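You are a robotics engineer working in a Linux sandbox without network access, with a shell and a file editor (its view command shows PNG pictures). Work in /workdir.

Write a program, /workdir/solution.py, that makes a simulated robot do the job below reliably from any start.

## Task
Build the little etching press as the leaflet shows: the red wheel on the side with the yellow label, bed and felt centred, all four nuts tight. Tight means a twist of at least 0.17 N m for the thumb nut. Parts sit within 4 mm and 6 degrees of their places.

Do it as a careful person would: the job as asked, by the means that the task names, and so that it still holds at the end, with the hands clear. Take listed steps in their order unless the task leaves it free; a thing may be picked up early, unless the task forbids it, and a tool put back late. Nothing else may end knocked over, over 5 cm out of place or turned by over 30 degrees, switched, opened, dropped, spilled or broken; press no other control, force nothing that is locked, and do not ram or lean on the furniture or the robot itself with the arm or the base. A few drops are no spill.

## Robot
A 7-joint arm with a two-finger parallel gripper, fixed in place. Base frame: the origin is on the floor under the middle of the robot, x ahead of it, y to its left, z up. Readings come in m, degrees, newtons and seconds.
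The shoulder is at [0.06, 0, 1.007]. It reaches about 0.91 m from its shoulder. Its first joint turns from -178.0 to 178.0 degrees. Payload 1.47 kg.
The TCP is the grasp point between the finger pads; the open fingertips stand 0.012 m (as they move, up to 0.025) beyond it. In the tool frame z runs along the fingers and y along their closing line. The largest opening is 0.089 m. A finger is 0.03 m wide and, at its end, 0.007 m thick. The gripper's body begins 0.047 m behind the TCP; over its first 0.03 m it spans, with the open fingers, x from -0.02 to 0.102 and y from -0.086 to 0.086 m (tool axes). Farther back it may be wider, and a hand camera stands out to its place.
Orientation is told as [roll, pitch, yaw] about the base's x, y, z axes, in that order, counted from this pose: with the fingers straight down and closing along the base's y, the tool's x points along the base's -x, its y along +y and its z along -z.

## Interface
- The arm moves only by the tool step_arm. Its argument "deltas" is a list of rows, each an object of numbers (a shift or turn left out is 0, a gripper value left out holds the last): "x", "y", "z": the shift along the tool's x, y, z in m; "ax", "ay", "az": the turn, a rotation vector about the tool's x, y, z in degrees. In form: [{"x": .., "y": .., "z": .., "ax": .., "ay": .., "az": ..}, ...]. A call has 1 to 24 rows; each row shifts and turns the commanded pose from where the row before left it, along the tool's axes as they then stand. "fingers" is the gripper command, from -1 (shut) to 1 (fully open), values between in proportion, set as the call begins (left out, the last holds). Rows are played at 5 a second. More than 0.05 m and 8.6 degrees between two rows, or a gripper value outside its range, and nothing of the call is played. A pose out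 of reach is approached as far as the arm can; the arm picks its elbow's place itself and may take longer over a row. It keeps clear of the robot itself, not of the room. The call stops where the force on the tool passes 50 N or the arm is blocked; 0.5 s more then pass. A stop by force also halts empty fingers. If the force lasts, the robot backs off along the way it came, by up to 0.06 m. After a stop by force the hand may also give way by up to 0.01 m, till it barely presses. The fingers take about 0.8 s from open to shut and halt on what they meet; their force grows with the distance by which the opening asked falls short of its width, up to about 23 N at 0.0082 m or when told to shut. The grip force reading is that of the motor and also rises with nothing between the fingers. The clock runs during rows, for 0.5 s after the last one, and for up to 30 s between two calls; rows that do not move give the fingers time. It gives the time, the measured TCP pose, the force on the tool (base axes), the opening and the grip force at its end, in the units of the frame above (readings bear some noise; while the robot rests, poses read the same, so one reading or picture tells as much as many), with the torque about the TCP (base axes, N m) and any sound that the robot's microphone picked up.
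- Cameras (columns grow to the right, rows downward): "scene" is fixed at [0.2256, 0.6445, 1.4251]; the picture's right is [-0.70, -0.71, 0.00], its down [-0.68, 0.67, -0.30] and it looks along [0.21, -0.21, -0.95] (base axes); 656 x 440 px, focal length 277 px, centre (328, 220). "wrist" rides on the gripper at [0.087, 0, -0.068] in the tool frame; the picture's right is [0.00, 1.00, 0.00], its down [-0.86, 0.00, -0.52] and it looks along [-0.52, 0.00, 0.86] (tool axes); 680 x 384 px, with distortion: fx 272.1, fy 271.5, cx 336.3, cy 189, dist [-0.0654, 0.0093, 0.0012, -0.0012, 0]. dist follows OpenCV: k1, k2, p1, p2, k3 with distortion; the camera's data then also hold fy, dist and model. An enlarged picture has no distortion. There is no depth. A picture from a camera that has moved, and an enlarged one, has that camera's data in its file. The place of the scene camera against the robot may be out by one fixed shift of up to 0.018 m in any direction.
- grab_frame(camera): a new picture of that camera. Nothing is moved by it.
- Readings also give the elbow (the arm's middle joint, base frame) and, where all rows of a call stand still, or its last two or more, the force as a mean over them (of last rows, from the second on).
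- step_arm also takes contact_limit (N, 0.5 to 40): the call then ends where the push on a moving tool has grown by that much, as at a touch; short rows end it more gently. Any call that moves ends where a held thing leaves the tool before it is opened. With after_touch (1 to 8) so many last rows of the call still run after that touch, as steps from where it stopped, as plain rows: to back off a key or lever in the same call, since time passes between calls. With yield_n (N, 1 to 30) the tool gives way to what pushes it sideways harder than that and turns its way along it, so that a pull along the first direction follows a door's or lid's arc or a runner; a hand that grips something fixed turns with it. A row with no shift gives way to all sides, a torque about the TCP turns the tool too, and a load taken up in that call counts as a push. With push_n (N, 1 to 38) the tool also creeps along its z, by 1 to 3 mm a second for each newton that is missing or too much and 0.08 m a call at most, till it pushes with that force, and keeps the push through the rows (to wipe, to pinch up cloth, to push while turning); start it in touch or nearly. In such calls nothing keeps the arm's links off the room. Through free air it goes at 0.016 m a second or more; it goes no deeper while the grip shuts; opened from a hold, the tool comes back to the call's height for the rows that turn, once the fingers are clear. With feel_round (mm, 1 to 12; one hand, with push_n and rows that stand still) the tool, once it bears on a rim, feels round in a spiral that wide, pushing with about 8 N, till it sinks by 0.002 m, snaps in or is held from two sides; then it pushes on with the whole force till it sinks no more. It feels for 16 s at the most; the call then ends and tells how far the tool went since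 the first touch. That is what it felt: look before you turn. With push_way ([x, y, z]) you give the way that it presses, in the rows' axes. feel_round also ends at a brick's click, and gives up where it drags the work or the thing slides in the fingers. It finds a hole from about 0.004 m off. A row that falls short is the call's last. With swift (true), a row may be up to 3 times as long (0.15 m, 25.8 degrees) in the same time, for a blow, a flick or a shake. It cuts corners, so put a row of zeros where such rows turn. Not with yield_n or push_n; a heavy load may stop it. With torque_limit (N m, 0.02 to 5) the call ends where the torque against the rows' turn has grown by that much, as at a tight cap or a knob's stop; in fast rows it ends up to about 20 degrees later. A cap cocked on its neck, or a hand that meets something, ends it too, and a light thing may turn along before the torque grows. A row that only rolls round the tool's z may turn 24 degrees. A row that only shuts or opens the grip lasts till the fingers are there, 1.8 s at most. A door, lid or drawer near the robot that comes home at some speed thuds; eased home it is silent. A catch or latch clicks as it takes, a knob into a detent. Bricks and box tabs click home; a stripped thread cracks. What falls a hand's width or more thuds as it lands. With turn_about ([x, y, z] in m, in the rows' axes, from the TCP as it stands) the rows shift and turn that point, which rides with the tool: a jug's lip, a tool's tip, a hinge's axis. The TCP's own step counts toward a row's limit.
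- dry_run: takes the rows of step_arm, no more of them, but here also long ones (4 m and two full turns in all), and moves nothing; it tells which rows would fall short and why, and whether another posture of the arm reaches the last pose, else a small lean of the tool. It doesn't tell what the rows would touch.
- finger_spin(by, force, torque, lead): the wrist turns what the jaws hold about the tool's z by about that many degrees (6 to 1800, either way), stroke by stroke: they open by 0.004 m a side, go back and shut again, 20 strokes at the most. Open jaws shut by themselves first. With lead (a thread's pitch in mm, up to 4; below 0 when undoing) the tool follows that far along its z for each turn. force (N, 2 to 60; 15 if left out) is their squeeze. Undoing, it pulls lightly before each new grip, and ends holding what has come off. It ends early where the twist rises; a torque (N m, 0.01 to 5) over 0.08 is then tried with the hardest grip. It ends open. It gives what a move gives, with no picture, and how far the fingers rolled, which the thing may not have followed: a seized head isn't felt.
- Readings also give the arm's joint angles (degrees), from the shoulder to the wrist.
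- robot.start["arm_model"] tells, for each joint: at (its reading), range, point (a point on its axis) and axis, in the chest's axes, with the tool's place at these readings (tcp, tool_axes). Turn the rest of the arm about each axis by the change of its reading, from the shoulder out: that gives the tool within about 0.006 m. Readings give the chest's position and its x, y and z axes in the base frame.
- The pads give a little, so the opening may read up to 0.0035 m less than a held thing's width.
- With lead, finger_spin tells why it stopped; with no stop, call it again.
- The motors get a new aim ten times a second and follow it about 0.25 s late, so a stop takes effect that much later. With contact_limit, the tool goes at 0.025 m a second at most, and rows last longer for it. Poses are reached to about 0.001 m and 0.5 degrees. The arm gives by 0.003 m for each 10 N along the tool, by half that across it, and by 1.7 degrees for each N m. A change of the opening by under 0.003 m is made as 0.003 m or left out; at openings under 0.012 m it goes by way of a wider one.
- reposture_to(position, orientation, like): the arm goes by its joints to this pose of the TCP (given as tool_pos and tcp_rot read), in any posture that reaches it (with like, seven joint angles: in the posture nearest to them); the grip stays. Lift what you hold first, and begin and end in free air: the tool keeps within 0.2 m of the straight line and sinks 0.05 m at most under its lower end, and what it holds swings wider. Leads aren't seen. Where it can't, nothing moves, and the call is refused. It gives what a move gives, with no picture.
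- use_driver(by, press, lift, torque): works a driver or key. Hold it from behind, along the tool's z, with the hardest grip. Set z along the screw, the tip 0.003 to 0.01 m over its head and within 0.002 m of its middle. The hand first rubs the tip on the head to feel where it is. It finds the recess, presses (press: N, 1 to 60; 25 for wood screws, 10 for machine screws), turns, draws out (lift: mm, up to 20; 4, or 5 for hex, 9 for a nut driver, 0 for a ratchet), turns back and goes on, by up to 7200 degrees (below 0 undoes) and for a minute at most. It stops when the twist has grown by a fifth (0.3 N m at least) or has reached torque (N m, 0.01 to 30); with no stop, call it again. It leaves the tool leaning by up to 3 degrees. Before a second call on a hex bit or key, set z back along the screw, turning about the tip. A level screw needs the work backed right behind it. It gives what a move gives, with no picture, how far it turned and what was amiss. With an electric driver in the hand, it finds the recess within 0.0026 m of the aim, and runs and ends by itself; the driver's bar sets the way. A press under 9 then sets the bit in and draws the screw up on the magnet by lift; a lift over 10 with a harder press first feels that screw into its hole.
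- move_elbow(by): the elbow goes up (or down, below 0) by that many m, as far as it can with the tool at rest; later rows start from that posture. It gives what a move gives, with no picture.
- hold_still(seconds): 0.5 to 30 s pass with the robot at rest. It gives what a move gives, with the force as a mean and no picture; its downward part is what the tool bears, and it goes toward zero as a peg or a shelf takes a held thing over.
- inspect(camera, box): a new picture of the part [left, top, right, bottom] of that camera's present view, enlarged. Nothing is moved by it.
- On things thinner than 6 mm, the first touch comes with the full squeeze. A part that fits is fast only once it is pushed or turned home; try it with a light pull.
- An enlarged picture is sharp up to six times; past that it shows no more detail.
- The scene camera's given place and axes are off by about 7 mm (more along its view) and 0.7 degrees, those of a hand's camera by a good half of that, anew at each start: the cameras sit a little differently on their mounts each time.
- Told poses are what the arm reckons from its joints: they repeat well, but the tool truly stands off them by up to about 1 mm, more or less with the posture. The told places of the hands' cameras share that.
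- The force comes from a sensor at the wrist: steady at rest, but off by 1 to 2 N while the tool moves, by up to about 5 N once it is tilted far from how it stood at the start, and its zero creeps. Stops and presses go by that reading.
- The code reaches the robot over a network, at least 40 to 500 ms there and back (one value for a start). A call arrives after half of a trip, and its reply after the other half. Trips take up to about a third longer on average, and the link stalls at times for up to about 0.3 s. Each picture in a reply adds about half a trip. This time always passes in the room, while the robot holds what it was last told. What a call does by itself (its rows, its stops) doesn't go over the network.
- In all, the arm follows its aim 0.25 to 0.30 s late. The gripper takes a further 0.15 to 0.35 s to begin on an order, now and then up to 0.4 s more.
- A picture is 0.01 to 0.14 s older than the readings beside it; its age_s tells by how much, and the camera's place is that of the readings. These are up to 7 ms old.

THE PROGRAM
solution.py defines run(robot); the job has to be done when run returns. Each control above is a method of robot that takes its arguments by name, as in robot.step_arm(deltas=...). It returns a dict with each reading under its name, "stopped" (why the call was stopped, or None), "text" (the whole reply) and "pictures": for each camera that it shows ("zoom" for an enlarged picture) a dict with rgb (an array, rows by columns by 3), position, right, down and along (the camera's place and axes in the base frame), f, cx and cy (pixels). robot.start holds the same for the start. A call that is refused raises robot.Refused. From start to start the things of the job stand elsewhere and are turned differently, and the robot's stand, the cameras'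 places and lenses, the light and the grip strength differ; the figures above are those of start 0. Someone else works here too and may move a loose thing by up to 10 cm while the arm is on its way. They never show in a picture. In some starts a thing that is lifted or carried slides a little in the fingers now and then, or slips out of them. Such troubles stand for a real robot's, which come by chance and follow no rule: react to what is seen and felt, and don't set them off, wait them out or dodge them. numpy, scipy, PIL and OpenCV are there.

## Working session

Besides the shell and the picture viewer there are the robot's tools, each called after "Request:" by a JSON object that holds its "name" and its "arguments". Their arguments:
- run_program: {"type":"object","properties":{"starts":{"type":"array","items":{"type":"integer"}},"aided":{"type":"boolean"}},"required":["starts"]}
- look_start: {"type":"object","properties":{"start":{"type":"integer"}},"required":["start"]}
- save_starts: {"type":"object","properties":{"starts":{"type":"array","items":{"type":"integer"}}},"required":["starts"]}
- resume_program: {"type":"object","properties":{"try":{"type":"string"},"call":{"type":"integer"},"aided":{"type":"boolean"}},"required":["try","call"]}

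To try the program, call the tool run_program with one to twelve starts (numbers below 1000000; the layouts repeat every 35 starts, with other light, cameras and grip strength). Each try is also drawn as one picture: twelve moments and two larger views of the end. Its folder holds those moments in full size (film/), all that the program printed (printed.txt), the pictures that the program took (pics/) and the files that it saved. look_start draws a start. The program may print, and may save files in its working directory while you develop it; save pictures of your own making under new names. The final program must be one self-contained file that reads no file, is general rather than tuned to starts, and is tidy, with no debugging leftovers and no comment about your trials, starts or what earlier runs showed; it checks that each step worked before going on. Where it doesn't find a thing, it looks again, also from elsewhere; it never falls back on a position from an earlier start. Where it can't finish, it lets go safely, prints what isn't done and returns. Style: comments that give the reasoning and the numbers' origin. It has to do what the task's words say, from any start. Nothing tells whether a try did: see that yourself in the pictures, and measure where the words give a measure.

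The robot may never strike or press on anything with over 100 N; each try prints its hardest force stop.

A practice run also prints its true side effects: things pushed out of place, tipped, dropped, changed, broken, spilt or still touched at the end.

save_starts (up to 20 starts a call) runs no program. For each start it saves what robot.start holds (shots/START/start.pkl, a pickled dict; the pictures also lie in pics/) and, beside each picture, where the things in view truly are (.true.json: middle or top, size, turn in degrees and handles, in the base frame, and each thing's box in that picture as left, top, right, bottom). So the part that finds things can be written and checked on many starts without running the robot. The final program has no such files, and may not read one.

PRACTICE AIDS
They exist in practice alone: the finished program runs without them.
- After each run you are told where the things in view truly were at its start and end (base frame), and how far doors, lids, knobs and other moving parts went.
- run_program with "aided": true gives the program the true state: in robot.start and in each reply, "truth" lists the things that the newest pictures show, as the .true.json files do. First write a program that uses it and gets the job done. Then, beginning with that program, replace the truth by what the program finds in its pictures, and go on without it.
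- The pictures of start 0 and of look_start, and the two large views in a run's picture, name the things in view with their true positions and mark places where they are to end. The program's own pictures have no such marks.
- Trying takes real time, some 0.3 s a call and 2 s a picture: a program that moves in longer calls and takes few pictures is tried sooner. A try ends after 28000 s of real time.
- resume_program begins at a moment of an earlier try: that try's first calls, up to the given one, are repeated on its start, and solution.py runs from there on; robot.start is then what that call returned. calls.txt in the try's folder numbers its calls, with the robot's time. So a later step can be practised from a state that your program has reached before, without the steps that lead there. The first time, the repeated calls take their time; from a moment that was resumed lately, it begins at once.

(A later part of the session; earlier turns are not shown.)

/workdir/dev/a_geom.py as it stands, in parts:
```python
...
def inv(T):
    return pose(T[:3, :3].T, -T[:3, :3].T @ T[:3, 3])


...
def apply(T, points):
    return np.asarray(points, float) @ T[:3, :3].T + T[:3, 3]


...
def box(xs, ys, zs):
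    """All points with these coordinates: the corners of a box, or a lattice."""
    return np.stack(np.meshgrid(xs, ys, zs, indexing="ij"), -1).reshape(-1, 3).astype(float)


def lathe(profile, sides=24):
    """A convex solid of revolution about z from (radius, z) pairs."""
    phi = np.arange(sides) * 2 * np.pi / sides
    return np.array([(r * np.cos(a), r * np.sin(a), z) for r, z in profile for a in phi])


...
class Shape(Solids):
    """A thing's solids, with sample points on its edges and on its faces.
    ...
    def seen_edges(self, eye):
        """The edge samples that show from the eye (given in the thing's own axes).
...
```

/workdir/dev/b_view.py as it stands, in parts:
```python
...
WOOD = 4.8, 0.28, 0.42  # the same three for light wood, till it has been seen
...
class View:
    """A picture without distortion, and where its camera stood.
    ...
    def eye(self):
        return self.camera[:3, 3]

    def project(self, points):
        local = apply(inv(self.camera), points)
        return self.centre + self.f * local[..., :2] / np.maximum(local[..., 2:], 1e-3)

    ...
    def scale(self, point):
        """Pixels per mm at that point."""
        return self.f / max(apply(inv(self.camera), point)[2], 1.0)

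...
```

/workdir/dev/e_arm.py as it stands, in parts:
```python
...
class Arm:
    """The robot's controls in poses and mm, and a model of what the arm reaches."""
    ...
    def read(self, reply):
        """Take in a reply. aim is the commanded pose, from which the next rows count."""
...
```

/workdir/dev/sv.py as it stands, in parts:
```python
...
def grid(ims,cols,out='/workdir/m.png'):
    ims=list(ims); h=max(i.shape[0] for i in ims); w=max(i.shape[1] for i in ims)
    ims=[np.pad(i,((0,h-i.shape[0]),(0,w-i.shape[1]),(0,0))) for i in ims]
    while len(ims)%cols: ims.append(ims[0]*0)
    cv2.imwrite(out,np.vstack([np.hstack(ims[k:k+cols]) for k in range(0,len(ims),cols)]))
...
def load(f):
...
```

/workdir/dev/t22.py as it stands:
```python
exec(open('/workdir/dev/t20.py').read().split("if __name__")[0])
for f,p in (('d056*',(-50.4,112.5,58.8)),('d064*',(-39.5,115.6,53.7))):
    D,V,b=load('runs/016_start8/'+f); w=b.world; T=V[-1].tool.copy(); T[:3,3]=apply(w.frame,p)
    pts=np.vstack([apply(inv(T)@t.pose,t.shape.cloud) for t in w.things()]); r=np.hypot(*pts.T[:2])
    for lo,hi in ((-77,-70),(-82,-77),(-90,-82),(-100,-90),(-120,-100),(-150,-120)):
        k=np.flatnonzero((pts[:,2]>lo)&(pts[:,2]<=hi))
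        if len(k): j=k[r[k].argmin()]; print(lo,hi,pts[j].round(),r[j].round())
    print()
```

```bash
cd /workdir && cat dev/b_view.py dev/d_search.py dev/d_tcalib.py
```

```text
# ---------------------------------------------------------------------------
# Pictures, and fitting a shape's edges to them
# ---------------------------------------------------------------------------
# Taken relative to the brightness, an edge is as strong in shadow as in full
# light. 7 % is several times the grain and less than a faint true edge.
FAINT = 0.07

# Ranges of log brightness, log(red / green) and log(green / blue), each counted
# from the bench's wood, which cancels the light and the camera's colour cast.
PAINTS = {
    "green": [(-9, 0.2), (-9, -0.26), (-0.35, 0.25)],
    "grey": [(-9, 9), (-0.32, 0.04), (-0.52, -0.16)],  # glossy steel and black may have any brightness
    "paper": [(-0.5, 9), (-0.3, -0.04), (-0.42, -0.12)],
    "cream": [(0.05, 9), (-0.26, -0.05), (-0.25, -0.07)],
    "wood": [(-1.3, 0.5), (-0.1, 0.25), (-0.12, 0.4)],
    "brass": [(-9, 9), (-0.3, 0.45), (0.2, 9)],
    "yellow": [(-1, 9), (-0.15, 0.12), (0.22, 9)],
    "blue": [(-9, 9), (-9, -0.05), (-9, -0.5)],
    "red": [(-9, 9), (0.35, 9), (-0.4, 0.25)],
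}
PALE = "grey", "paper", "cream"
WOOD = 4.8, 0.28, 0.42  # the same three for light wood, till it has been seen


def tones(rgb):
    logs = np.log(rgb.astype(np.float32) + 4)
    return logs @ np.float32([[1 / 3, 1, 0], [1 / 3, -1, 1], [1 / 3, 0, -1]])


def wood_tone(rgb, guess):
    """The typical tone of a picture's wood, or the guess where it shows too little of it."""
    values = tones(rgb[::4, ::4]).reshape(-1, 3)
    wood = (np.abs(values - guess) < (0.6, 0.13, 0.15)).all(1)
    return np.median(values[wood], 0) if wood.mean() > 0.1 else np.array(guess)


def drawn_once(method):
    """Keep what a View has worked out from its picture."""
    def kept(self, *args):
        if (method, args) not in self._drawn:
            self._drawn[method, args] = method(self, *args)
        return self._drawn[method, args]
    return kept


class View:
    """A picture without distortion, and where its camera stood.

    mount is the wrist camera's true place against its told one. All views
    share one such matrix, so a new calibration applies to old pictures.
    """

    def __init__(self, picture, mount, wood):
        self.rgb = np.asarray(picture["rgb"], np.uint8)
        # The exposure changes from picture to picture, the colour cast does not.
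        self.wood = np.float32([wood_tone(self.rgb, wood)[0], *wood[1:]])
        axes = np.array([picture["right"], picture["down"], picture["along"]]).T
        self.told = pose(Rotation.from_matrix(axes).as_matrix(), 1000 * np.array(picture["position"]))
        self.mount = mount
        self.tool = self.opening = None
        self.f, self.centre = picture["f"], np.array([picture["cx"], picture["cy"]]) - 0.5
        self.size = np.array(self.rgb.shape[1::-1])
        self.blockers = []
        self._drawn = {}

    def redrawn(self, rgb, f, centre):
        """Another picture from the same camera."""
        view = copy.copy(self)
        view.rgb, view.f, view.centre = rgb, f, centre
        view.size, view._drawn = np.array(rgb.shape[1::-1]), {}
        return view

    @property
    def camera(self):
        return self.told @ self.mount

    @property
    def eye(self):
        return self.camera[:3, 3]

    def project(self, points):
        local = apply(inv(self.camera), points)
        return self.centre + self.f * local[..., :2] / np.maximum(local[..., 2:], 1e-3)

    def ray(self, pixels):
        flat = (np.asarray(pixels, float) - self.centre) / self.f
        return unit(np.concatenate([flat, np.ones_like(flat[..., :1])], -1) @ self.camera[:3, :3].T)

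    def on_plane(self, pixels, height):
        ray = self.ray(pixels)
        return self.eye + ray * (height - self.eye[2]) / ray[..., 2:]

    def shows(self, points, others=()):
        """Which points lie in the picture and not behind the hand or one of the other things."""
        pixels = self.project(points)
        shown = ((pixels >= 3) & (pixels < self.size - 3)).all(-1)
        shown[shown] = in_sight(points[shown], self.eye, [*self.blockers, *others])
        return shown

    def scale(self, point):
        """Pixels per mm at that point."""
        return self.f / max(apply(inv(self.camera), point)[2], 1.0)

    def crop(self, point, radius, scale):
        """What lies within radius mm of the point, at scale pixels per mm or less; None if unseen."""
        ratio, middle = min(1.0, scale / self.scale(point)), self.project(point)
        half = 1.3 * radius * self.scale(point) + 4
        low, high = (np.clip(middle + side * half, 0, self.size).astype(int) for side in (-1, 1))
        if (high - low).min() * ratio < 12 or apply(inv(self.camera), point)[2] < 20:
            return None
        rgb = cv2.resize(self.rgb[low[1]:high[1], low[0]:high[0]], None, fx=ratio, fy=ratio,
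                         interpolation=cv2.INTER_AREA)
        return self.redrawn(rgb, self.f * ratio, (self.centre - low + 0.5) * ratio - 0.5)

    def relief(self):
        """The picture with its faint steps from wood to wood stretched, and all else blanked."""
        tone = tones(self.blurred(0.8))
        wood = cv2.erode(np.float32(self.paints(("wood",))[0] > 0), np.ones((5, 5)))[..., None]
        local = cv2.GaussianBlur(tone * wood, (0, 0), 8) / (cv2.GaussianBlur(wood, (0, 0), 8)[..., None] + 1e-6)
        rgb = np.clip(128 + (tone - local) * wood * (250, 400, 400), 0, 255).astype(np.uint8)
        return self.redrawn(rgb, self.f, self.centre)

    def cover(self, solids, margin=0.0):
        """The pixels taken up by these (corners, pose) pairs, grown by margin mm."""
        mask = np.zeros(self.rgb.shape[:2], np.uint8)
        for corners, T in solids:
            points = apply(T, corners)
            outline = cv2.convexHull(np.clip(self.project(points), -2e4, 2e4).round().astype(np.int32))
            cv2.fillConvexPoly(mask, outline, 1)
            cv2.polylines(mask, [outline], True, 1, 1 + min(int(2 * margin * self.scale(points.mean(0))), 50))
        return mask > 0

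    @drawn_once
    def clear(self):
        """The pixels that the hand leaves free."""
        return ~self.cover([(corners, T) for solids, T in self.blockers for corners in solids.each])

    @drawn_once
    def blurred(self, sigma):
        return cv2.GaussianBlur(self.rgb.astype(np.float32), (0, 0), sigma)

    @drawn_once
    def paints(self, names):
        """For each of these paints, how well each pixel fits it, from -1 to 1."""
        planes, softness = cv2.split(tones(self.blurred(0.8)) - self.wood), (0.15, 0.04, 0.04)
        fits = [np.min([np.minimum(plane - low, high - plane) / soft
                        for plane, (low, high), soft in zip(planes, PAINTS[name], softness)], 0) for name in names]
        # What is burnt out has lost its tint, and may be any pale paint.
        burnt = (functools.reduce(np.minimum, cv2.split(self.blurred(0.8))) - 195) / 15
        return np.float16(np.clip([np.maximum(fit, burnt) if name in PALE else fit for name, fit in zip(names, fits)], -1, 1))

    @drawn_once
    def striking(self):
        """The pixels that differ in tone from their wide surroundings, as glaring wood does not."""
        step = round(self.f / 65)
        ground = cv2.resize(cv2.medianBlur(np.ascontiguousarray(self.rgb[::step, ::step]), 35), self.size)
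        return np.abs(tones(self.blurred(0.8)) - tones(ground)) @ np.float32([1, 1, 1]) > 0.15

    @drawn_once
    def edges(self):
        """For each of 8 directions, how clearly an edge runs that way at each pixel, from 0 to 127."""
        image = self.blurred(0.8)
        gx, gy = (cv2.Sobel(image, -1, *order, scale=0.25) / (image + 25) for order in ((1, 0), (0, 1)))
        xx, yy, xy = (np.einsum("ijk,ijk->ij", a, b) for a, b in ((gx, gx), (gy, gy), (gx, gy)))
        energy = xx + yy + 1e-9
        crest = 127 * energy / cv2.dilate(energy, np.ones((3, 3))) * energy / (energy + FAINT ** 2)
        return [np.uint8(crest * ((np.sin(a) ** 2 * xx - np.sin(2 * a) * xy + np.cos(a) ** 2 * yy) / energy) ** 5 + 0.5)
                for a in np.float32(np.arange(8) * np.pi / 8)]

    @drawn_once
    def edge_maps(self, spread):
        """The same for edges within spread pixels. A wide spread needs only every step-th pixel."""
        step = spread // 4 + 1
        disc = cv2.getStructuringElement(cv2.MORPH_ELLIPSE, (2 * round(spread / step - 0.5 + 0.5 / step) + 1,) * 2)
        pooled = [cv2.dilate(edges, np.ones((step, step)), anchor=(0, 0))[::step, ::step] for edges in self.edges()]
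        maps = np.array([cv2.GaussianBlur(cv2.dilate(edges, disc), (0, 0), (0.3 + 0.5 * spread) / step) for edges in pooled])
        # Clutter has edges in all directions and so tells little.
        return np.int8(maps) - np.int8(maps.sum(0, np.int16) // 16), step


def lookup(image, pixels):
    pixels = np.asarray(pixels, np.float32)
    flat = pixels.reshape(len(pixels), -1, 2)
    found = cv2.remap(image, flat, None, cv2.INTER_LINEAR, borderMode=cv2.BORDER_REPLICATE)
    return found.reshape(pixels.shape[:-1] + image.shape[2:])


def shown_edges(shape, T, view, others=()):
    index = shape.seen_edges(apply(inv(T), view.eye))
    return index[view.shows(apply(T, shape.point[index]), others)]


def match_edges(shape, T, view, index, reach):
    """Search across each edge sample, up to reach mm, for a step in colour.

    Returns the points, the picture normals, the offsets found (pixels) and how
    distinct each step is (0 to 1).
    """
    points = apply(T, shape.point[index])
    pixels = view.project(points)
    along = view.project(points + 0.1 * shape.along[index] @ T[:3, :3].T) - pixels
    length = np.linalg.norm(along, axis=1)
    along = unit(along)
    normal = along[:, ::-1] * (1, -1)
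    scale = view.scale(apply(T, shape.middle))
    span = max(reach * scale, 2.5)
    stride = 1 if span < 14 else 2 if span < 36 else 4
    offsets = stride * np.arange(-np.ceil(span / stride) - 1, np.ceil(span / stride) + 2)
    grid = pixels[:, None] + offsets[:, None] * normal[:, None]
    image = view.blurred(0.8 * stride)
    profile = sum(lookup(image, grid + k * stride * along[:, None]) for k in (-2, 0, 2)) / 3
    change = profile[:, 2:] - profile[:, :-2]
    step = np.linalg.norm(change, axis=2)
    contrast = np.linalg.norm(change / (profile[:, 1:-1] + 25), axis=2)
    distinct = contrast ** 2 / (contrast ** 2 + FAINT ** 2)
    peak = np.zeros(step.shape, bool)
    peak[:, 1:-1] = (step[:, 1:-1] >= step[:, 2:]) & (step[:, 1:-1] > step[:, :-2])
    merit = peak * distinct * contrast ** 0.25 * np.exp(-(offsets[1:-1] / span) ** 2)
    best = np.clip(merit.argmax(1), 1, step.shape[1] - 2)
    row = np.arange(len(best))
    a, b, c = step[row, best - 1], step[row, best], step[row, best + 1]
    found = offsets[best + 1] + stride * np.clip((c - a) / np.maximum(2 * (2 * b - a - c), 1e-6), -0.5, 0.5)
    # An edge seen almost end-on has no reliable direction in the picture.
    weight = distinct[row, best] * peak[row, best] * (length > 0.025 * scale)
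    return points, normal, found, weight


def edge_equations(shape, T, view, index, reach):
    """Linear equations, in mm across the line of sight, that move the edges onto their matches.

    Returns each point, the direction in which it should move, by how much, and
    a weight that falls to zero for matches much farther off than the rest.
    """
    points, normal, found, weight = match_edges(shape, T, view, index, reach)
    camera = view.camera
    local = apply(inv(camera), points)
    across = np.c_[normal, -(normal * local[:, :2]).sum(1) / local[:, 2]] @ camera[:3, :3].T
    miss = found * local[:, 2] / view.f
    limit = max(1.2 * reach, 2.5 * np.median(local[:, 2]) / view.f)
    return points, across, miss, weight * np.clip(1 - (miss / limit) ** 2, 0, 1) ** 2


def motion_columns(points, across, centre):
    """How a shift, and a turn (rad) about centre, move each point in its direction."""
    return np.c_[across, np.cross(points - centre, across)]


def stiffness(play, axes=np.eye(3)):
    """The weight matrix for a pose that is known to so many mm and degrees about these axes."""
    both = np.kron(np.eye(2), axes[:3, :3])
    return both @ np.diag(np.r_[play[:3], np.radians(play[3:])] ** -2.0) @ both.T


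FREE, UPRIGHT = stiffness([20, 20, 20, 60, 60, 60]), stiffness([20, 20, 20, 0.01, 0.01, 60])


def fit(shape, T, views, reaches, others=(), prior=FREE):
    """Move the shape, one step for each reach, till its edges lie on those in the views."""
    first = T
    for reach in reaches:
        H = prior.copy()
        g = prior @ np.r_[first[:3, 3] - T[:3, 3], np.radians(rotvec(first @ inv(T)))]
        for view in views:
            index = shown_edges(shape, T, view, others)
            if len(index) > 5:
                points, across, miss, weight = edge_equations(shape, T, view, index, reach)
                J = motion_columns(points, across, T[:3, 3])
                H += J.T @ (J * weight[:, None])
                g += J.T @ (weight * miss)
        # The damping keeps a step small along what the views hardly tell.
        T = nudged(T, np.linalg.solve(H + stiffness([3, 3, 3, 10, 10, 10]), g))
    return T


def agreement(shape, T, views, others=(), slack=0.5, doubt=0.0):
    """The share of the shape's visible edges that the views show within slack mm.

    An edge that is hidden by another thing, or is out of the picture, counts as doubt of a miss.
    """
    hits = count = 0
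    for view in views:
        facing = shape.seen_edges(apply(inv(T), view.eye))
        index = facing[view.shows(apply(T, shape.point[facing]), others)]
        count += doubt * (len(facing) - len(index))
        if len(index) > 5:
            _, _, found, weight = match_edges(shape, T, view, index, 2 * slack)
            pixels = max(slack * view.scale(T[:3, 3]), 0.8)
            hits += (weight * np.exp(-0.5 * (found / pixels) ** 2)).sum()
            count += len(index)
    return hits / (count + 10)


# ---------------------------------------------------------------------------
# Searching for a shape's pose among many candidates
# ---------------------------------------------------------------------------
RANDOM = np.random.default_rng(1)
# The ways in which a candidate may move: shifts along, and turns about, x, y and z.
ANY, LEVEL, FLAT, PINCHED = np.array([[1, 1, 1, 1, 1, 1], [1, 1, 1, 0, 0, 1], [1, 1, 0, 0, 0, 1], [1, 0, 1, 0, 1, 0]])


def rate(shape, poses, views, spread, colour=True):
    """A quick score for each of many poses, from edges within spread mm and from colours."""
    total, count = np.zeros(len(poses)), np.zeros(len(poses))
    for view in views:
        seen = (inv(view.camera) @ poses).astype(np.float32)
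        R, p = np.ascontiguousarray(seen[:, :3, :3].transpose(0, 2, 1)), seen[:, None, :3, 3]
        towards = -np.einsum("nij,nj->ni", R, p[:, 0] + shape.middle @ R)
        kinds, kind = np.unique((towards @ DIRECTIONS.T).argmax(1), return_inverse=True)
        edges, skin = (np.array(column)[kind] for column in zip(*map(shape.aspect, kinds)))

        def pixels(points):
            local = points @ R + p
            flat = local[..., :2] / np.maximum(local[..., 2:], 1)
            spot = (flat * np.float32(view.f) + np.float32(view.centre + 0.5)).astype(np.int32)
            column, row = (np.clip(spot[..., k], 0, view.size[k] - 1) for k in (0, 1))
            return flat, row, column, (column == spot[..., 0]) & (row == spot[..., 1]) & view.clear()[row, column]

        flat, row, column, shown = pixels(np.float32(shape.point)[edges])
        along = np.float32(shape.along)[edges] @ R
        along = along[..., :2] - flat * along[..., 2:]
        way = np.round(np.arctan2(along[..., 1], along[..., 0]) * 8 / np.pi).astype(int) % 8
        maps, step = view.edge_maps(int(spread * view.scale(poses[0, :3, 3]) + 0.5))
        total += (maps[way, row // step, column // step] * shown).mean(1) / 127
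        count += shown.mean(1)
        if colour:
            _, row, column, shown = pixels(np.float32(shape.skin)[skin])
            total += 0.4 * (view.paints(shape.paints)[shape.skin_paint[skin], row, column] * shown).mean(1)
    return total / (count + 0.3)


def scattered(shape, poses, count, mm, degrees, ways=ANY, axes=np.eye(3)):
    """count copies of each pose, shifted and turned about its middle at random."""
    poses = np.repeat(poses, count, 0)
    steps = RANDOM.choice([0.4, 1], (len(poses), 1)) * RANDOM.normal(0, ways * np.repeat([mm, degrees], 3), (len(poses), 6))
    middles = poses[:, :3, :3] @ shape.middle + poses[:, :3, 3] + steps[:, :3] @ axes[:3, :3].T
    poses[:, :3, :3] = Rotation.from_rotvec(steps[:, 3:] @ axes[:3, :3].T, degrees=True).as_matrix() @ poses[:, :3, :3]
    poses[:, :3, 3] = middles - poses[:, :3, :3] @ shape.middle
    return poses


def distinct(shape, poses, count, apart):
    """The first so many poses that differ by more than apart mm at some corner of the shape's box."""
    marks = box(*zip(shape.low, shape.high))
    if shape.axis is not None:
        marks = shape.middle + shape.radius * np.array([shape.axis, -shape.axis])
    spots = [np.einsum("nij,kj->nki", poses[:, :3, :3], apply(S, marks)) + poses[:, None, :3, 3] for S in shape.twins]
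    free, chosen = np.ones(len(poses), bool), []
    while free.any() and len(chosen) < count:
        chosen.append(free.argmax())
        for other in spots:
            free &= np.linalg.norm(other - spots[0][chosen[-1]], axis=2).max(1) > apart
    return poses[chosen]


def climb(shape, poses, views, spreads, keep=60, ways=ANY, axes=np.eye(3), colour=True):
    """Let the best candidates climb the score at ever finer spreads; returns them best first."""
    for spread in spreads:
        scores = np.concatenate([rate(shape, poses[k:k + 1000], views, spread, colour)
                                 for k in range(0, len(poses), 1000)])
        poses = distinct(shape, poses[np.argsort(-scores)[:3000]], keep, 1.5 * spread + 1)
        for _ in range(3):
            tries = scattered(shape, poses, 16, spread, np.degrees(spread / shape.radius), ways, axes)
            tries[::16] = poses
            scores = rate(shape, tries, views, spread, colour).reshape(-1, 16)
            poses = tries.reshape(-1, 16, 4, 4)[np.arange(len(poses)), scores.argmax(1)]
        keep = max(keep * 2 // 3, 4)
    return distinct(shape, poses[np.argsort(-scores.max(1))], keep, 1.5 * spread + 1)


def match(shape, T, views, others=(), slack=0.5):
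    """How well the views bear out that pose: 1 if all edges and all colours are as they should be."""
    right = count = 0
    for view in views:
        index = shape.seen_skin(apply(inv(T), view.eye))
        index = index[view.shows(apply(T, shape.skin[index]), others)]
        column, row = view.project(apply(T, shape.skin[index])).round().astype(int).T
        right += (view.paints(shape.paints)[shape.skin_paint[index], row, column] + 1).sum(dtype=float) / 2
        count += len(index)
    # Edges that lie inside another thing are hidden, but speak against the pose all the same.
    depth = -np.min([other.distance(apply(inv(U) @ T, shape.point)) for other, U in others] or [0], 0)
    buried = np.clip((depth - 0.8) / 1.5, 0, 1).mean()
    # Gloss and reflections spoil some of the colour, so it counts for less than the edges.
    # With a little doubt, a pose that hides all but a line or two of the shape cannot score high.
    return agreement(shape, T, views, others, slack, 0.12) * np.sqrt(right / (count + 5)) * (1 - buried)


def telling_patch(shape):
    """The middle and the rms radius of the shape's most telling paint."""
    points = shape.skin[shape.skin_paint == 0]
    return points.mean(0), np.sqrt(points.var(0).sum())


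def blobs(shape, views, spots, count, known=(), within=()):
    """The spots at which the views agree best on a patch of the shape's paint and size.

    Only what shows against the solids within counts. Known things of that paint,
    and the leaflet with its drawings of all parts, are left out.
    """
    paint, size = shape.paints[0], telling_patch(shape)[1]
    alike = [(corners, T) for other, T in known for corners, colour in other.painted
             if colour == paint or other is LEAFLET or {colour, paint} in ({"grey", "cream"}, {"brass", "yellow"})]
    total, seen = np.zeros(len(spots)), np.full(len(spots), 0.5)
    for view in views:
        mask = (view.paints((paint,))[0] > 0) & view.striking() & view.clear() & ~view.cover(alike, 1.5)
        if within:
            mask &= view.cover(within)
        ratio = min(1.0, 4 / (size * view.scale(spots.mean(0))))
        small = cv2.resize(np.float32(mask), None, fx=ratio, fy=ratio, interpolation=cv2.INTER_AREA)
        # Taking off the surroundings keeps wider areas of that colour from counting.
        near, far = (cv2.GaussianBlur(small, (0, 0), sigma, borderType=cv2.BORDER_CONSTANT) for sigma in (3, 8))
        pixels = view.project(spots)
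        index = np.flatnonzero(((pixels > 0) & (pixels < view.size - 1)).all(1))
        column, row = pixels[index].T
        shown = view.clear()[row.astype(int), column.astype(int)]
        total[index] += shown * map_coordinates(near - 0.7 * far, (np.array([row, column]) + 0.5) * ratio - 0.5, order=1)
        seen[index] += shown
    # A single view leaves the height open; low is then likelier than high.
    scores, found = total / seen - 5e-4 * (spots[:, 2] - spots[:, 2].min()), []
    while len(found) < count and scores.max() > 0.03:
        found.append(spots[scores.argmax()])
        scores[np.linalg.norm((spots - found[-1]) * (1, 1, 0.4), axis=1) < 1.4 * size] = 0
    return found


def best_fit(shape, poses, views, spread, others=(), guesses=(), ways=ANY, axes=np.eye(3), colour=True):
    """The best match and pose that candidates lead to, which may be off by about spread mm."""
    middle = poses[:, :3, 3].mean(0)
    fine = max(0.4, 0.8 / max(view.scale(middle) for view in views))
    spreads = np.geomspace(max(spread, 2 * fine), fine, 3 + (spread > 4 * fine))
    prior = stiffness(np.where(ways, [20, 20, 20, 60, 60, 60], 0.02), axes)
    fits = [fit(shape, T, views, fine * np.array([4, 3, 2, 1.5, 1.2, 1]), others, prior)
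            for T in (*climb(shape, poses, views, spreads, 60, ways, axes, colour)[:5], *guesses)]
    score = match if colour else agreement
    return max(((score(shape, T, views, others, fine), T) for T in fits), key=lambda found: found[0])


def cropped(shape, views, spot):
    """The views cut down to that place, and to as many pixels as the shape needs."""
    crops = (view.crop(spot, 2 * shape.radius + 8, 150 / shape.radius + 1) for view in views)
    return [crop for crop in crops if crop]


def locate(shape, views, spot, others=(), guesses=(), tumbled=True):
    """The best match and pose for a shape whose telling patch lies about that spot.

    It is sought first as it would lie at rest, then any way up. Since the second
    search has more freedom to fit by chance, it has to do clearly better.
    """
    centre, size = telling_patch(shape)
    views = cropped(shape, views, spot)
    if not views:
        return 0.0, shift(*(spot - centre))

    def search(R, guesses, ways):
        poses = np.tile(np.eye(4), (len(R), 1, 1))
        poses[:, :3, :3], poses[:, :3, 3] = R, spot - R @ centre
        poses = scattered(shape, poses, 1, 0.35 * size + 1, 2, ways)
        return best_fit(shape, poses, views, 0.15 * size + 0.5, others, guesses, ways)

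    rests = RANDOM.choice([aligning(down, -Z)[:3, :3] for down in shape.rests], 3000)
    resting = search(Rotation.from_euler("z", RANDOM.uniform(0, 7, (3000, 1))).as_matrix() @ rests,
                     [levelled(shape, T) for T in guesses], LEVEL)
    if not tumbled:
        return resting
    score, T = search(Rotation.random(6000, RANDOM).as_matrix(), [resting[1], *guesses], ANY)
    return (score, T) if score > 1.07 * resting[0] else resting


def information(shape, T, eye, others):
    """How much the edges that show from the eye would tell of the shape's pose."""
    index = shape.seen_edges(apply(inv(T), eye))
    points = apply(T, shape.point[index])
    across = np.cross(shape.along[index] @ T[:3, :3].T, unit(points - eye))
    J = motion_columns(points, across, apply(T, shape.middle))[in_sight(points, eye, others)]
    return J.T @ J


def levelled(shape, T):
    """The pose turned about the shape's middle into the nearest way to rest."""
    downs = shape.rests @ T[:3, :3].T
    if shape.axis is not None:  # a round thing rests on any side
        sideways = np.abs(shape.rests @ shape.axis) < 0.5
        axis = T[:3, :3] @ shape.axis
        downs[sideways] = unit(axis * axis[2] - Z + 1e-9)
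    return about(apply(T, shape.middle), aligning(downs[downs[:, 2].argmin()], -Z)) @ T


def label_seen(T, views):
    """The share of the label's place that is yellow in the views, if the frame has that pose."""
    points, yellow = apply(T, FRAME.skin[FRAME.skin_paint == FRAME.paints.index("yellow")]), [0]
    for view in views:
        column, row = view.project(points[view.shows(points, [(FRAME, T)])]).round().astype(int).T
        yellow += list(view.paints(("yellow",))[0, row, column] > 0)
    return np.mean(yellow)


def bench_top(views, leaflet, known):
    """The corners of the bench top in the leaflet's axes, as far as 150 mm behind its foot.

    Each edge runs along one of those axes, and is the first line, going outward,
    across which the pictures turn darker or less like wood for most of its length.
    """
    xs, ys = np.arange(-750, 751, 5), np.arange(-450, 1, 5)
    points = apply(leaflet, box(xs, ys, [0]))
    warmth = np.ma.masked_all((len(views), len(points)))
    for values, view in zip(warmth, views):
        pixels = view.project(points)
        index = np.flatnonzero(((pixels > 0) & (pixels < view.size - 1)).all(1))
        column, row = pixels[index].astype(int).T
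        free = (view.clear() & ~view.cover([(shape.corners, T) for shape, T in known]))[row, column]
        values[index[free]] = tones(view.rgb[row, column])[free] @ (1, 1, 1)
    warmth = warmth.reshape(len(views), len(xs), len(ys))

    def edge(steps, warmth, outer):
        """The steps run along the last axis. Where no edge shows, the outermost of them is taken."""
        index = np.flatnonzero(outer)[np.argsort(np.abs(steps[outer]))]
        drops = (warmth[..., index[:-3]] - warmth[..., index[3:]]).reshape(-1, len(index) - 3)
        share = (drops > 0.25).filled(False).sum(0) / (drops.count(0) + 4)
        steep = share > max(0.45, 0.7 * share.max())
        return steps[index[steep.argmax() + 3 if steep.any() else -1]]

    near = edge(ys, warmth[:, np.abs(xs) < 400], ys < -150)
    warmth = warmth[..., ys > near + 10].transpose(0, 2, 1)
    return box((edge(xs, warmth, xs < -300), edge(xs, warmth, xs > 300)), (near, 150), [0])


def find_fingers(mount, view):
    """A first calibration: shift the camera till it sees the fingers where they are."""
    fingers, bare = finger_shape(view.opening), view.redrawn(view.rgb, view.f, view.centre)
    bare.blockers = []
    # The told place of the camera is off by about 4 mm along each axis.
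    poses = np.array([view.tool @ shift(*d) for d in itertools.product(np.arange(-15, 16, 1.5), repeat=3)])
    poses = climb(fingers, poses, [bare], (1, 0.6, 0.3), 20, LEVEL, colour=False)
    fits = [fit(fingers, T, [bare], (0.7, 0.5, 0.4, 0.3), prior=stiffness([9, 9, 9, 0.3, 0.3, 0.3])) for T in poses[:5]]
    best = max(fits, key=lambda T: agreement(fingers, T, [bare], slack=0.15))
    mount[:] = inv(view.told) @ view.tool @ inv(best) @ view.camera
    return fingers, view.tool, bare


def calibrate(mount, frame, frame_views, finger_sights, reaches):
    """Find the wrist camera's true place on the hand, and return the frame's pose.

    The fingers, whose place is known, fix the camera's position; the frame, seen
    from several sides, fixes its axes. mount is changed in place. Each view may
    also be off by a shift of its own, as the arm's true pose is.
    """
    size = 12 + 3 * len(frame_views)
    for reach in reaches:
        H, g = np.zeros((size, size)), np.zeros(size)
        H[:6, :6] = stiffness([10, 10, 10, 1, 1, 1])
        H[6:12, 6:12] = UPRIGHT
        H[12:, 12:] = np.eye(size - 12) / 0.3 ** 2
        for k, (shape, T, view) in enumerate([(FRAME, frame, v) for v in frame_views] + finger_sights):
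            index = shown_edges(shape, T, view)
            if len(index) <= 5:
                continue
            points, across, miss, weight = edge_equations(shape, T, view, index, reach if shape is FRAME else 0.4)
            J = np.zeros((len(index), size))
            J[:, :6] = -motion_columns(points, across, view.eye) @ np.kron(np.eye(2), view.camera[:3, :3])
            if shape is FRAME:
                J[:, 6:12] = motion_columns(points, across, frame[:3, 3])
                J[:, 12 + 3 * k:15 + 3 * k] = across
            else:
                weight = 9 * weight  # the fingers are three times nearer
            H += J.T @ (J * weight[:, None])
            g += J.T @ (weight * miss)
        step = np.linalg.solve(H, g)
        mount[:] = mount @ nudged(np.eye(4), step[:6])
        frame = nudged(frame, step[6:12])
    return frame
```

```bash
cd /workdir && cat dev/t20.py && python3 dev/t22.py && ls runs/016_start8/film | head -20 && grep -n -B3 -A3 "met something" runs/016_start8/log.txt | cut -c1-220 | head -60
```

```text
exec(open('/workdir/dev/sv.py').read())
np.set_printoptions(suppress=True,precision=2,linewidth=200)
def show(tag,m,t0): print(tag, m and 'c%.1f w%d tip%s lean %s %d lift %d goal %s up %s' % (m.cost, m.width, apply(m.grasp, [0, 0, fingertip(m.width)]).round(1), m.start is not None and round(angle((m.start @ m.grasp)[:3, 2], -Z)), angle((m.goal @ m.grasp)[:3, 2], -Z), m.lift, m.goal[:3,3].round(), m.goal[:3,2]),'%.1fs'%(time.process_time()-t0))
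if __name__=='__main__':
    D,V,b=load('runs/014_start3/d046*'); p=D['list'][D['index']]
    t=time.process_time(); show('yoke seat',b.planner.to_seat(p,SEATS[9]),t); t=time.process_time(); show('yoke aside',b.planner.aside(p),t)
    D,V,b=load('runs/014_start9/d002*'); w=b.world; w.parts=[p for p in w.parts if p.shape is not FELT]; b.scout.discover(V)
    for seat in SEATS[:6]:
        p=[p for p in w.loose() if p.shape is seat.shape][0]; print(p.shape.name,'over',(o:=w.over(*p,p)) and o.shape.name)
        if seat.shape is not BEARING:
            t=time.process_time(); show('  seat',b.planner.to_seat(p,seat),t); t=time.process_time(); show('  aside',b.planner.aside(p),t)
        p.pose=w.frame@seat.pose; p.seat=seat
-77 -70 [-41.   7. -70.] 41.0
-82 -77 [-44.  15. -79.] 46.0
-90 -82 [-58.  57. -82.] 81.0
-100 -90 [-109.  -15.  -98.] 110.0
-120 -100 [ -91.   -1. -119.] 91.0
-150 -120 [ -92.   -1. -120.] 92.0

-77 -70 [-48. -12. -71.] 49.0
-82 -77 [-50.  -8. -79.] 51.0
-90 -82 [-54.  36. -88.] 65.0
-100 -90 [-56.  34. -90.] 66.0
-120 -100 [-105.  -24. -109.] 108.0
-150 -120 [-128.   17. -120.] 129.0

00_0s.png
01_63s.png
02_151s.png
03_245s.png
04_387s.png
05_536s.png
06_828s.png
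07_1086s.png
08_1377s.png
09_1782s.png
10_2182s.png
11_2723s.png
121-   905   clear away thumb nut
122-   905   plan thumb nut 60 c5.4 w25 tip[ 4.   0.  11.4] lean 23 45 lift 4
123-   922      play 4 stopped in row 8: the force on the tool changed by as much a F [-0.3  0.9  0.4] M [-0.06 -0.04 -0.05] F[-38.4 115.8  54.3] up[-0.1   0.37 -0.92] yaw 104.9
124:   922 MISHAP in grip : the fingers met something beside the thumb nut
125-   946     missing [] pic 36
126-   946 == seat 10 thumb nut 2 cpu 182
127-   961   examine thumb nut 0.78 moved [0.9 0.4 0.4] F[  3.  197.7   7.6] up[-0.  0.  1.] yaw -123.7 err [ 0.1 -0.5  0.7] true tilt 0 yaw -45.0 frame [0. 0. 0.] 0.00 pic 37
--
149-  1440   clear away thumb nut
150-  1440   plan thumb nut 60 c6.4 w25 tip[-2.2  0.   3. ] lean 33 38 lift 4
151-  1455      play 4 stopped in row 8: the force on the tool changed by as much a F [ 0.1  1.8 -0.5] M [-0.2  -0.02 -0.05] F[-51.5 113.   58.8] up[ 0.09  0.54 -0.84] yaw 113.5
152:  1455 MISHAP in grip : the fingers met something beside the thumb nut
153-  1479     missing [] pic 43
154-  1479 == seat 11 thumb nut 2 cpu 193
155-  1494   examine thumb nut 0.59 moved [0.9 0.6 0.1] F[-30.4 251.4   7.2] up[-0.  0.  1.] yaw 168.9 err [-0.4  0.4  0.3] true tilt 0 yaw -141.0 frame [0. 0. 0.] 0.00 pic 44
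--
169-  1725   clear away thumb nut
170-  1725   plan thumb nut 60 c7.4 w25 tip[ 4.9  0.  13.7] lean 23 45 lift 2
171-  1741      play 4 stopped in row 10: the force on the tool changed by as much  F [ 0.2  1.1 -0.3] M [-0.13  0.01 -0.04] F[-37.6 113.2  52.5] up[-0.1   0.36 -0.93] yaw 105.6
172:  1741 MISHAP in grip : the fingers met something beside the thumb nut
173-  1767     missing [] pic 49
174-  1767 == seat 12 thumb nut 2 cpu 203
175-  1784   examine thumb nut 0.73 moved [ 0.7  0.1 -1.3] F[-122.2  417.1   -0.8] up[-0.  0.  1.] yaw 120.0 err [ 0.3 -0.4  0.4] true tilt 0 yaw -144.0 frame [0. 0. 0.] 0.00 pic 50
--
202-  2359   clear away thumb nut
203-  2359   plan thumb nut 60 c8.3 w25 tip[-2.2  0.   3. ] lean 33 38 lift 4
204-  2376      play 4 stopped in row 8: the force on the tool changed by as much a F [-0.1  2.   0.1] M [-0.21  0.03 -0.05] F[-50.4 112.5  58.8] up[ 0.09  0.53 -0.84] yaw 113.4
205:  2376 MISHAP in grip : the fingers met something beside the thumb nut
206-  2397     missing [] pic 57
207-  2397 == seat 13 thumb nut 2 cpu 219
208-  2413   examine thumb nut 0.73 moved [ 0.1  0.2 -0. ] F[-46.7 145.9  11.6] up[ 0.26 -0.97  0.  ] yaw -19.1 err [-0.1 -0.1  0.2] true tilt 90 yaw -132.0 frame [0. 0. 0.] 0.00 pic 58
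--
218-  2509   clear away thumb nut
219-  2509   plan thumb nut 60 c9.5 w25 tip[ 4.   0.  11.4] lean 23 45 lift 4
220-  2526      play 4 stopped in row 8: the force on the tool changed by as much a F [-0.1  1.4 -0.6] M [-0.17 -0.03 -0.06] F[-39.5 115.6  53.7] up[-0.1   0.36 -0.93] yaw 105.1
221:  2526 MISHAP in grip : the fingers met something beside the thumb nut
222-  2548     missing [] pic 65
223-  2548 == seat 13 thumb nut 5 cpu 250
224-  2565   examine thumb nut 0.74 moved [-0.1  0.   0.2] F[-46.1 145.8  11.8] up[ 0.25 -0.97  0.  ] yaw -17.9 err [-0.3 -0.3  0.3] true tilt 90 yaw -132.0 frame [0. 0. 0.] 0.00 pic 66
--
226-  2565   clear away thumb nut
227-  2565   plan thumb nut 60 c10.3 w25 tip[-2.2  0.   3. ] lean 33 38 lift 4
228-  2581      play 4 stopped in row 8: the force on the tool changed by as much a F [ 0.2  2.6 -0.3] M [-0.27  0.03 -0.11] F[-51.4 112.3  58.8] up[ 0.09  0.54 -0.84] yaw 113.7
229:  2581 MISHAP in grip : the fingers met something beside the thumb nut
230-  2603     missing [] pic 68
231-  2603 == seat 13 thumb nut 6 cpu 257
232-  2619   examine thumb nut 0.73 moved [-0.1  0.1 -0.4] F[-46.2 145.9  11.3] up[ 0.26 -0.97  0.  ] yaw -15.8 err [-0.4 -0.1 -0.2] true tilt 90 yaw -132.0 frame [0. 0. 0.] 0.00 pic 69
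--
234-  2619   clear away thumb nut
235-  2619   plan thumb nut 60 c11.1 w25 tip[-5.   0.   1.7] lean 33 38 lift 4
236-  2637      play 4 stopped in row 3: the force on the tool changed by as much a F [0.3 1.1 0.4] M [-0.08  0.06 -0.1 ] F[-19.2 112.   77.7] up[-0.34  0.42 -0.84] yaw 96.8
237:  2637 MISHAP in grip : the fingers met something beside the thumb nut
238-  2659     missing [] pic 71
239-  2659 == seat 13 thumb nut 7 cpu 265
240-  2676   examine thumb nut 0.73 moved [ 0.  -0.4  0.2] F[-45.9 146.   11.5] up[ 0.26 -0.96  0.  ] yaw -14.2 err [-0.4 -0.5  0. ] true tilt 90 yaw -132.0 frame [0. 0. 0.] 0.00 pic 72
--
242-  2676   clear away thumb nut
243-  2676   plan thumb nut 60 c11.5 w25 tip[ 4.   0.  11.4] lean 23 45 lift 4
244-  2695      play 4 stopped in row 9: the force on the tool changed by as much a F [-0.4  0.8  0.4] M [-0.03  0.   -0.01] F[-38.  115.8  53.8] up[-0.1   0.36 -0.93] yaw 105.4
245:  2695 MISHAP in grip : the fingers met something beside the thumb nut
```

View /workdir/runs/016_start8/film/09_1782s.png

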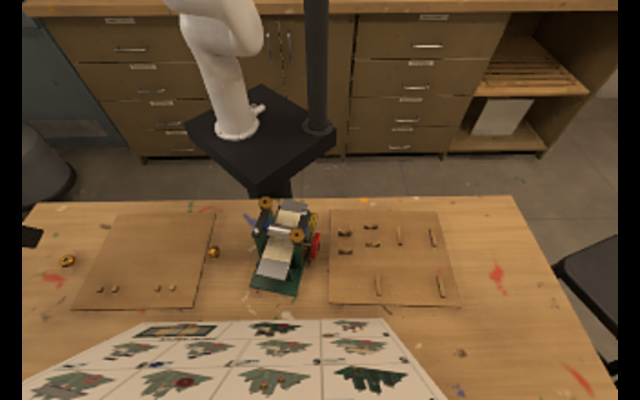

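```bash
cd /workdir && ls runs/016_start8 | grep -v -E '^[od][0-9]' ; ls runs/016_start8/pics | head -5; python3 -c "
from PIL import Image
import glob
for f in sorted(glob.glob('runs/016_start8/film/*'))[:2]: print(f, Image.open(f).size)"; ls runs; df -h /workdir | tail -1
```

```text
calls.txt
film
film.png
log.txt
pics
printed.txt
solution.py
000_scene.json
000_scene.png
000_wrist.json
000_wrist.png
004_zoom.json
runs/016_start8/film/00_0s.png (640, 400)
runs/016_start8/film/01_63s.png (640, 400)
002_start0
003_start16
004_start11
005_start11
006_start11
007_start10
007_start9
008_start0
008_start1
008_start10
008_start13
008_start2
008_start3
008_start4
008_start5
008_start6
008_start7
008_start8
008_start9
009_start0
010_start0
012_start0
012_start10
012_start11
012_start12
012_start15
013_start0
014_start1
014_start13
014_start14
014_start17
014_start3
014_start6
014_start9
015_start11
015_start12
016_start16
016_start18
016_start2
016_start4
016_start5
016_start7
016_start8
016_start9
/dev/vda        252G  3.9G   78G   5% /
```

```bash
cd /workdir && cat > dev/t23.py <<'EOF'
exec(open('/workdir/dev/sv.py').read())
ims=[]
for s in (0,1,2,3,4,5):
    st=pickle.load(open(f'/workdir/shots/{s}/start.pkl','rb'))
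    class R: start=st
    a=Arm(R); v=View(st['pictures']['scene'],np.eye(4),WOOD)
    c=v.project(apply(a.tool,(0,0,-90))); sc=4; h=55
    M=np.array([[sc,0,sc*(h-c[0])],[0,sc,sc*(h-c[1])]])
    im=cv2.warpAffine(np.ascontiguousarray(v.rgb[...,::-1]),M,(2*h*sc,2*h*sc),flags=cv2.INTER_CUBIC)
    for z,col in ((-78,(0,0,255)),(-130,(0,255,0)),(-180,(255,0,0))):
        P=(v.project(apply(a.tool,lathe([(53,z)],48)))+h-c)*sc
        for p in P: cv2.circle(im,tuple(int(x) for x in p),1,col,-1)
    ims.append(im)
grid(ims,3)
EOF
python3 dev/t23.py
```

```text
(no output)
```

View /workdir/m.png

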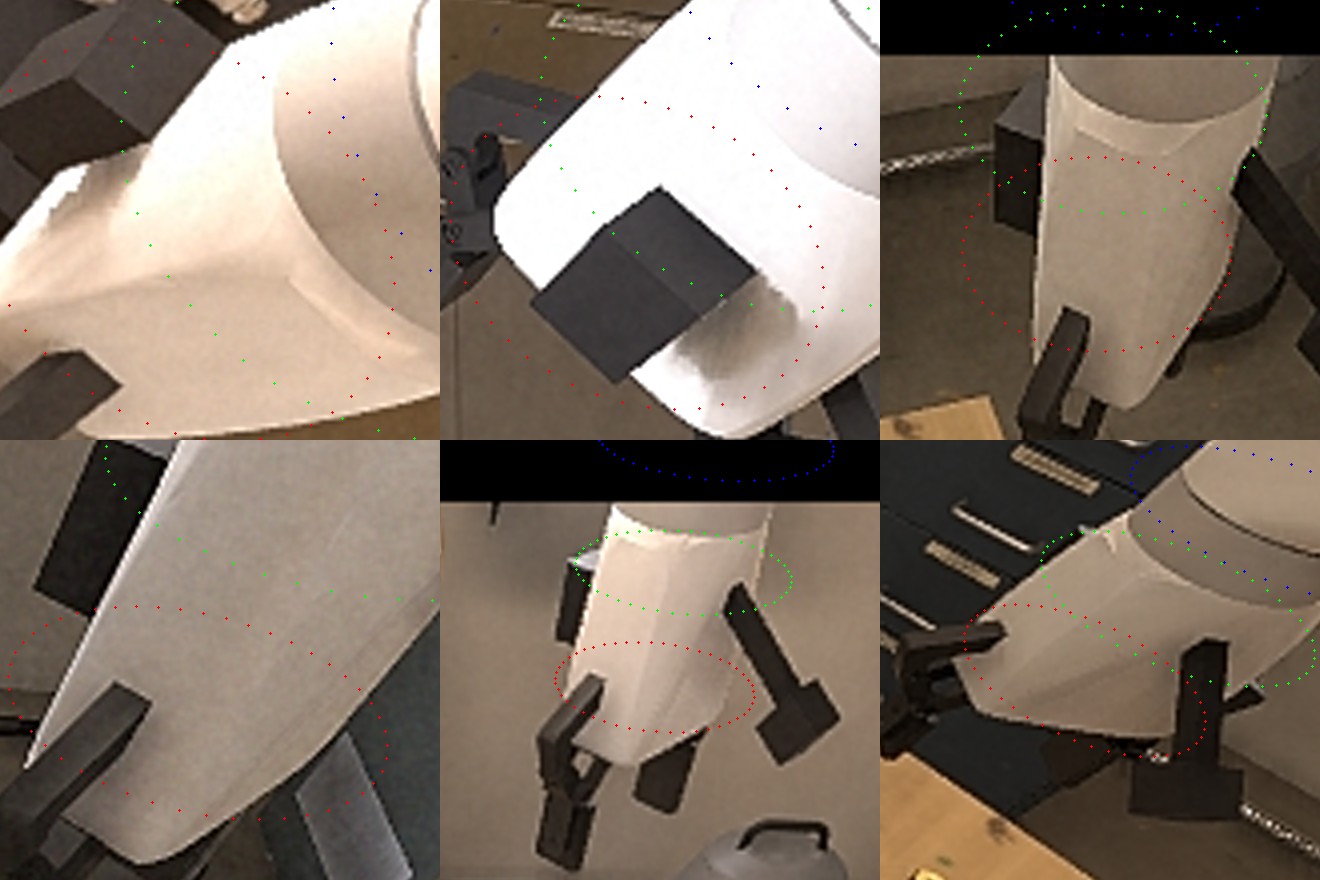

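```bash
cd /workdir && cat > dev/t23.py <<'EOF'
exec(open('/workdir/dev/sv.py').read())
ims=[]
B=Shape('b',[('grey',[box((-55,-25),(-20,20),(-115,-78))])],spacing=1.5)
CAM=Shape('c',[('grey',[box((68, 103), (-22, 22), (-90, -50))])],spacing=1.5)
for s in range(20):
    st=pickle.load(open(f'/workdir/shots/{s}/start.pkl','rb'))
    class R: start=st
    a=Arm(R); v=View(st['pictures']['scene'],np.eye(4),WOOD)
    e=apply(inv(a.tool),v.eye); print(s,e.round())
    if e[0]>120: continue
    c=v.project(apply(a.tool,(-20,0,-90))); h=int(75*v.scale(apply(a.tool,(0,0,-90)))); sc=200/h
    M=np.array([[sc,0,sc*(h-c[0])],[0,sc,sc*(h-c[1])]])
    im=cv2.warpAffine(np.ascontiguousarray(v.rgb[...,::-1]),M,(400,400),flags=cv2.INTER_CUBIC)
    for sh,col in ((B,(0,255,0)),(CAM,(0,0,255))):
        P=(v.project(apply(a.tool,sh.point[sh.seen_edges(e)]))+h-c)*sc
        for p in P: cv2.circle(im,tuple(int(x) for x in p),1,col,-1)
    cv2.putText(im,str(s),(5,20),0,.7,(0,255,255),2)
    ims.append(im)
grid(ims[:12],4)
EOF
python3 dev/t23.py
```

```text
0 [-131.  210. -365.]
1 [-282.   28. -363.]
2 [ 143.  358. -365.]
3 [  97.  320. -234.]
4 [ 327.  574. -342.]
5 [ 410.  411. -424.]
6 [ 408.  499. -198.]
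7 [ -151. -1082.  -388.]
8 [  20.  296. -244.]
9 [ 369.  239. -245.]
10 [ 155. -998. -355.]
11 [ -49.  229. -212.]
12 [ 217.  475. -223.]
13 [-201.  212. -385.]
14 [  61.  476. -414.]
15 [  46.  327. -245.]
16 [  66.  218. -404.]
17 [ 325.  180. -213.]
18 [-134.  194. -374.]
19 [ 133.  288. -363.]
```

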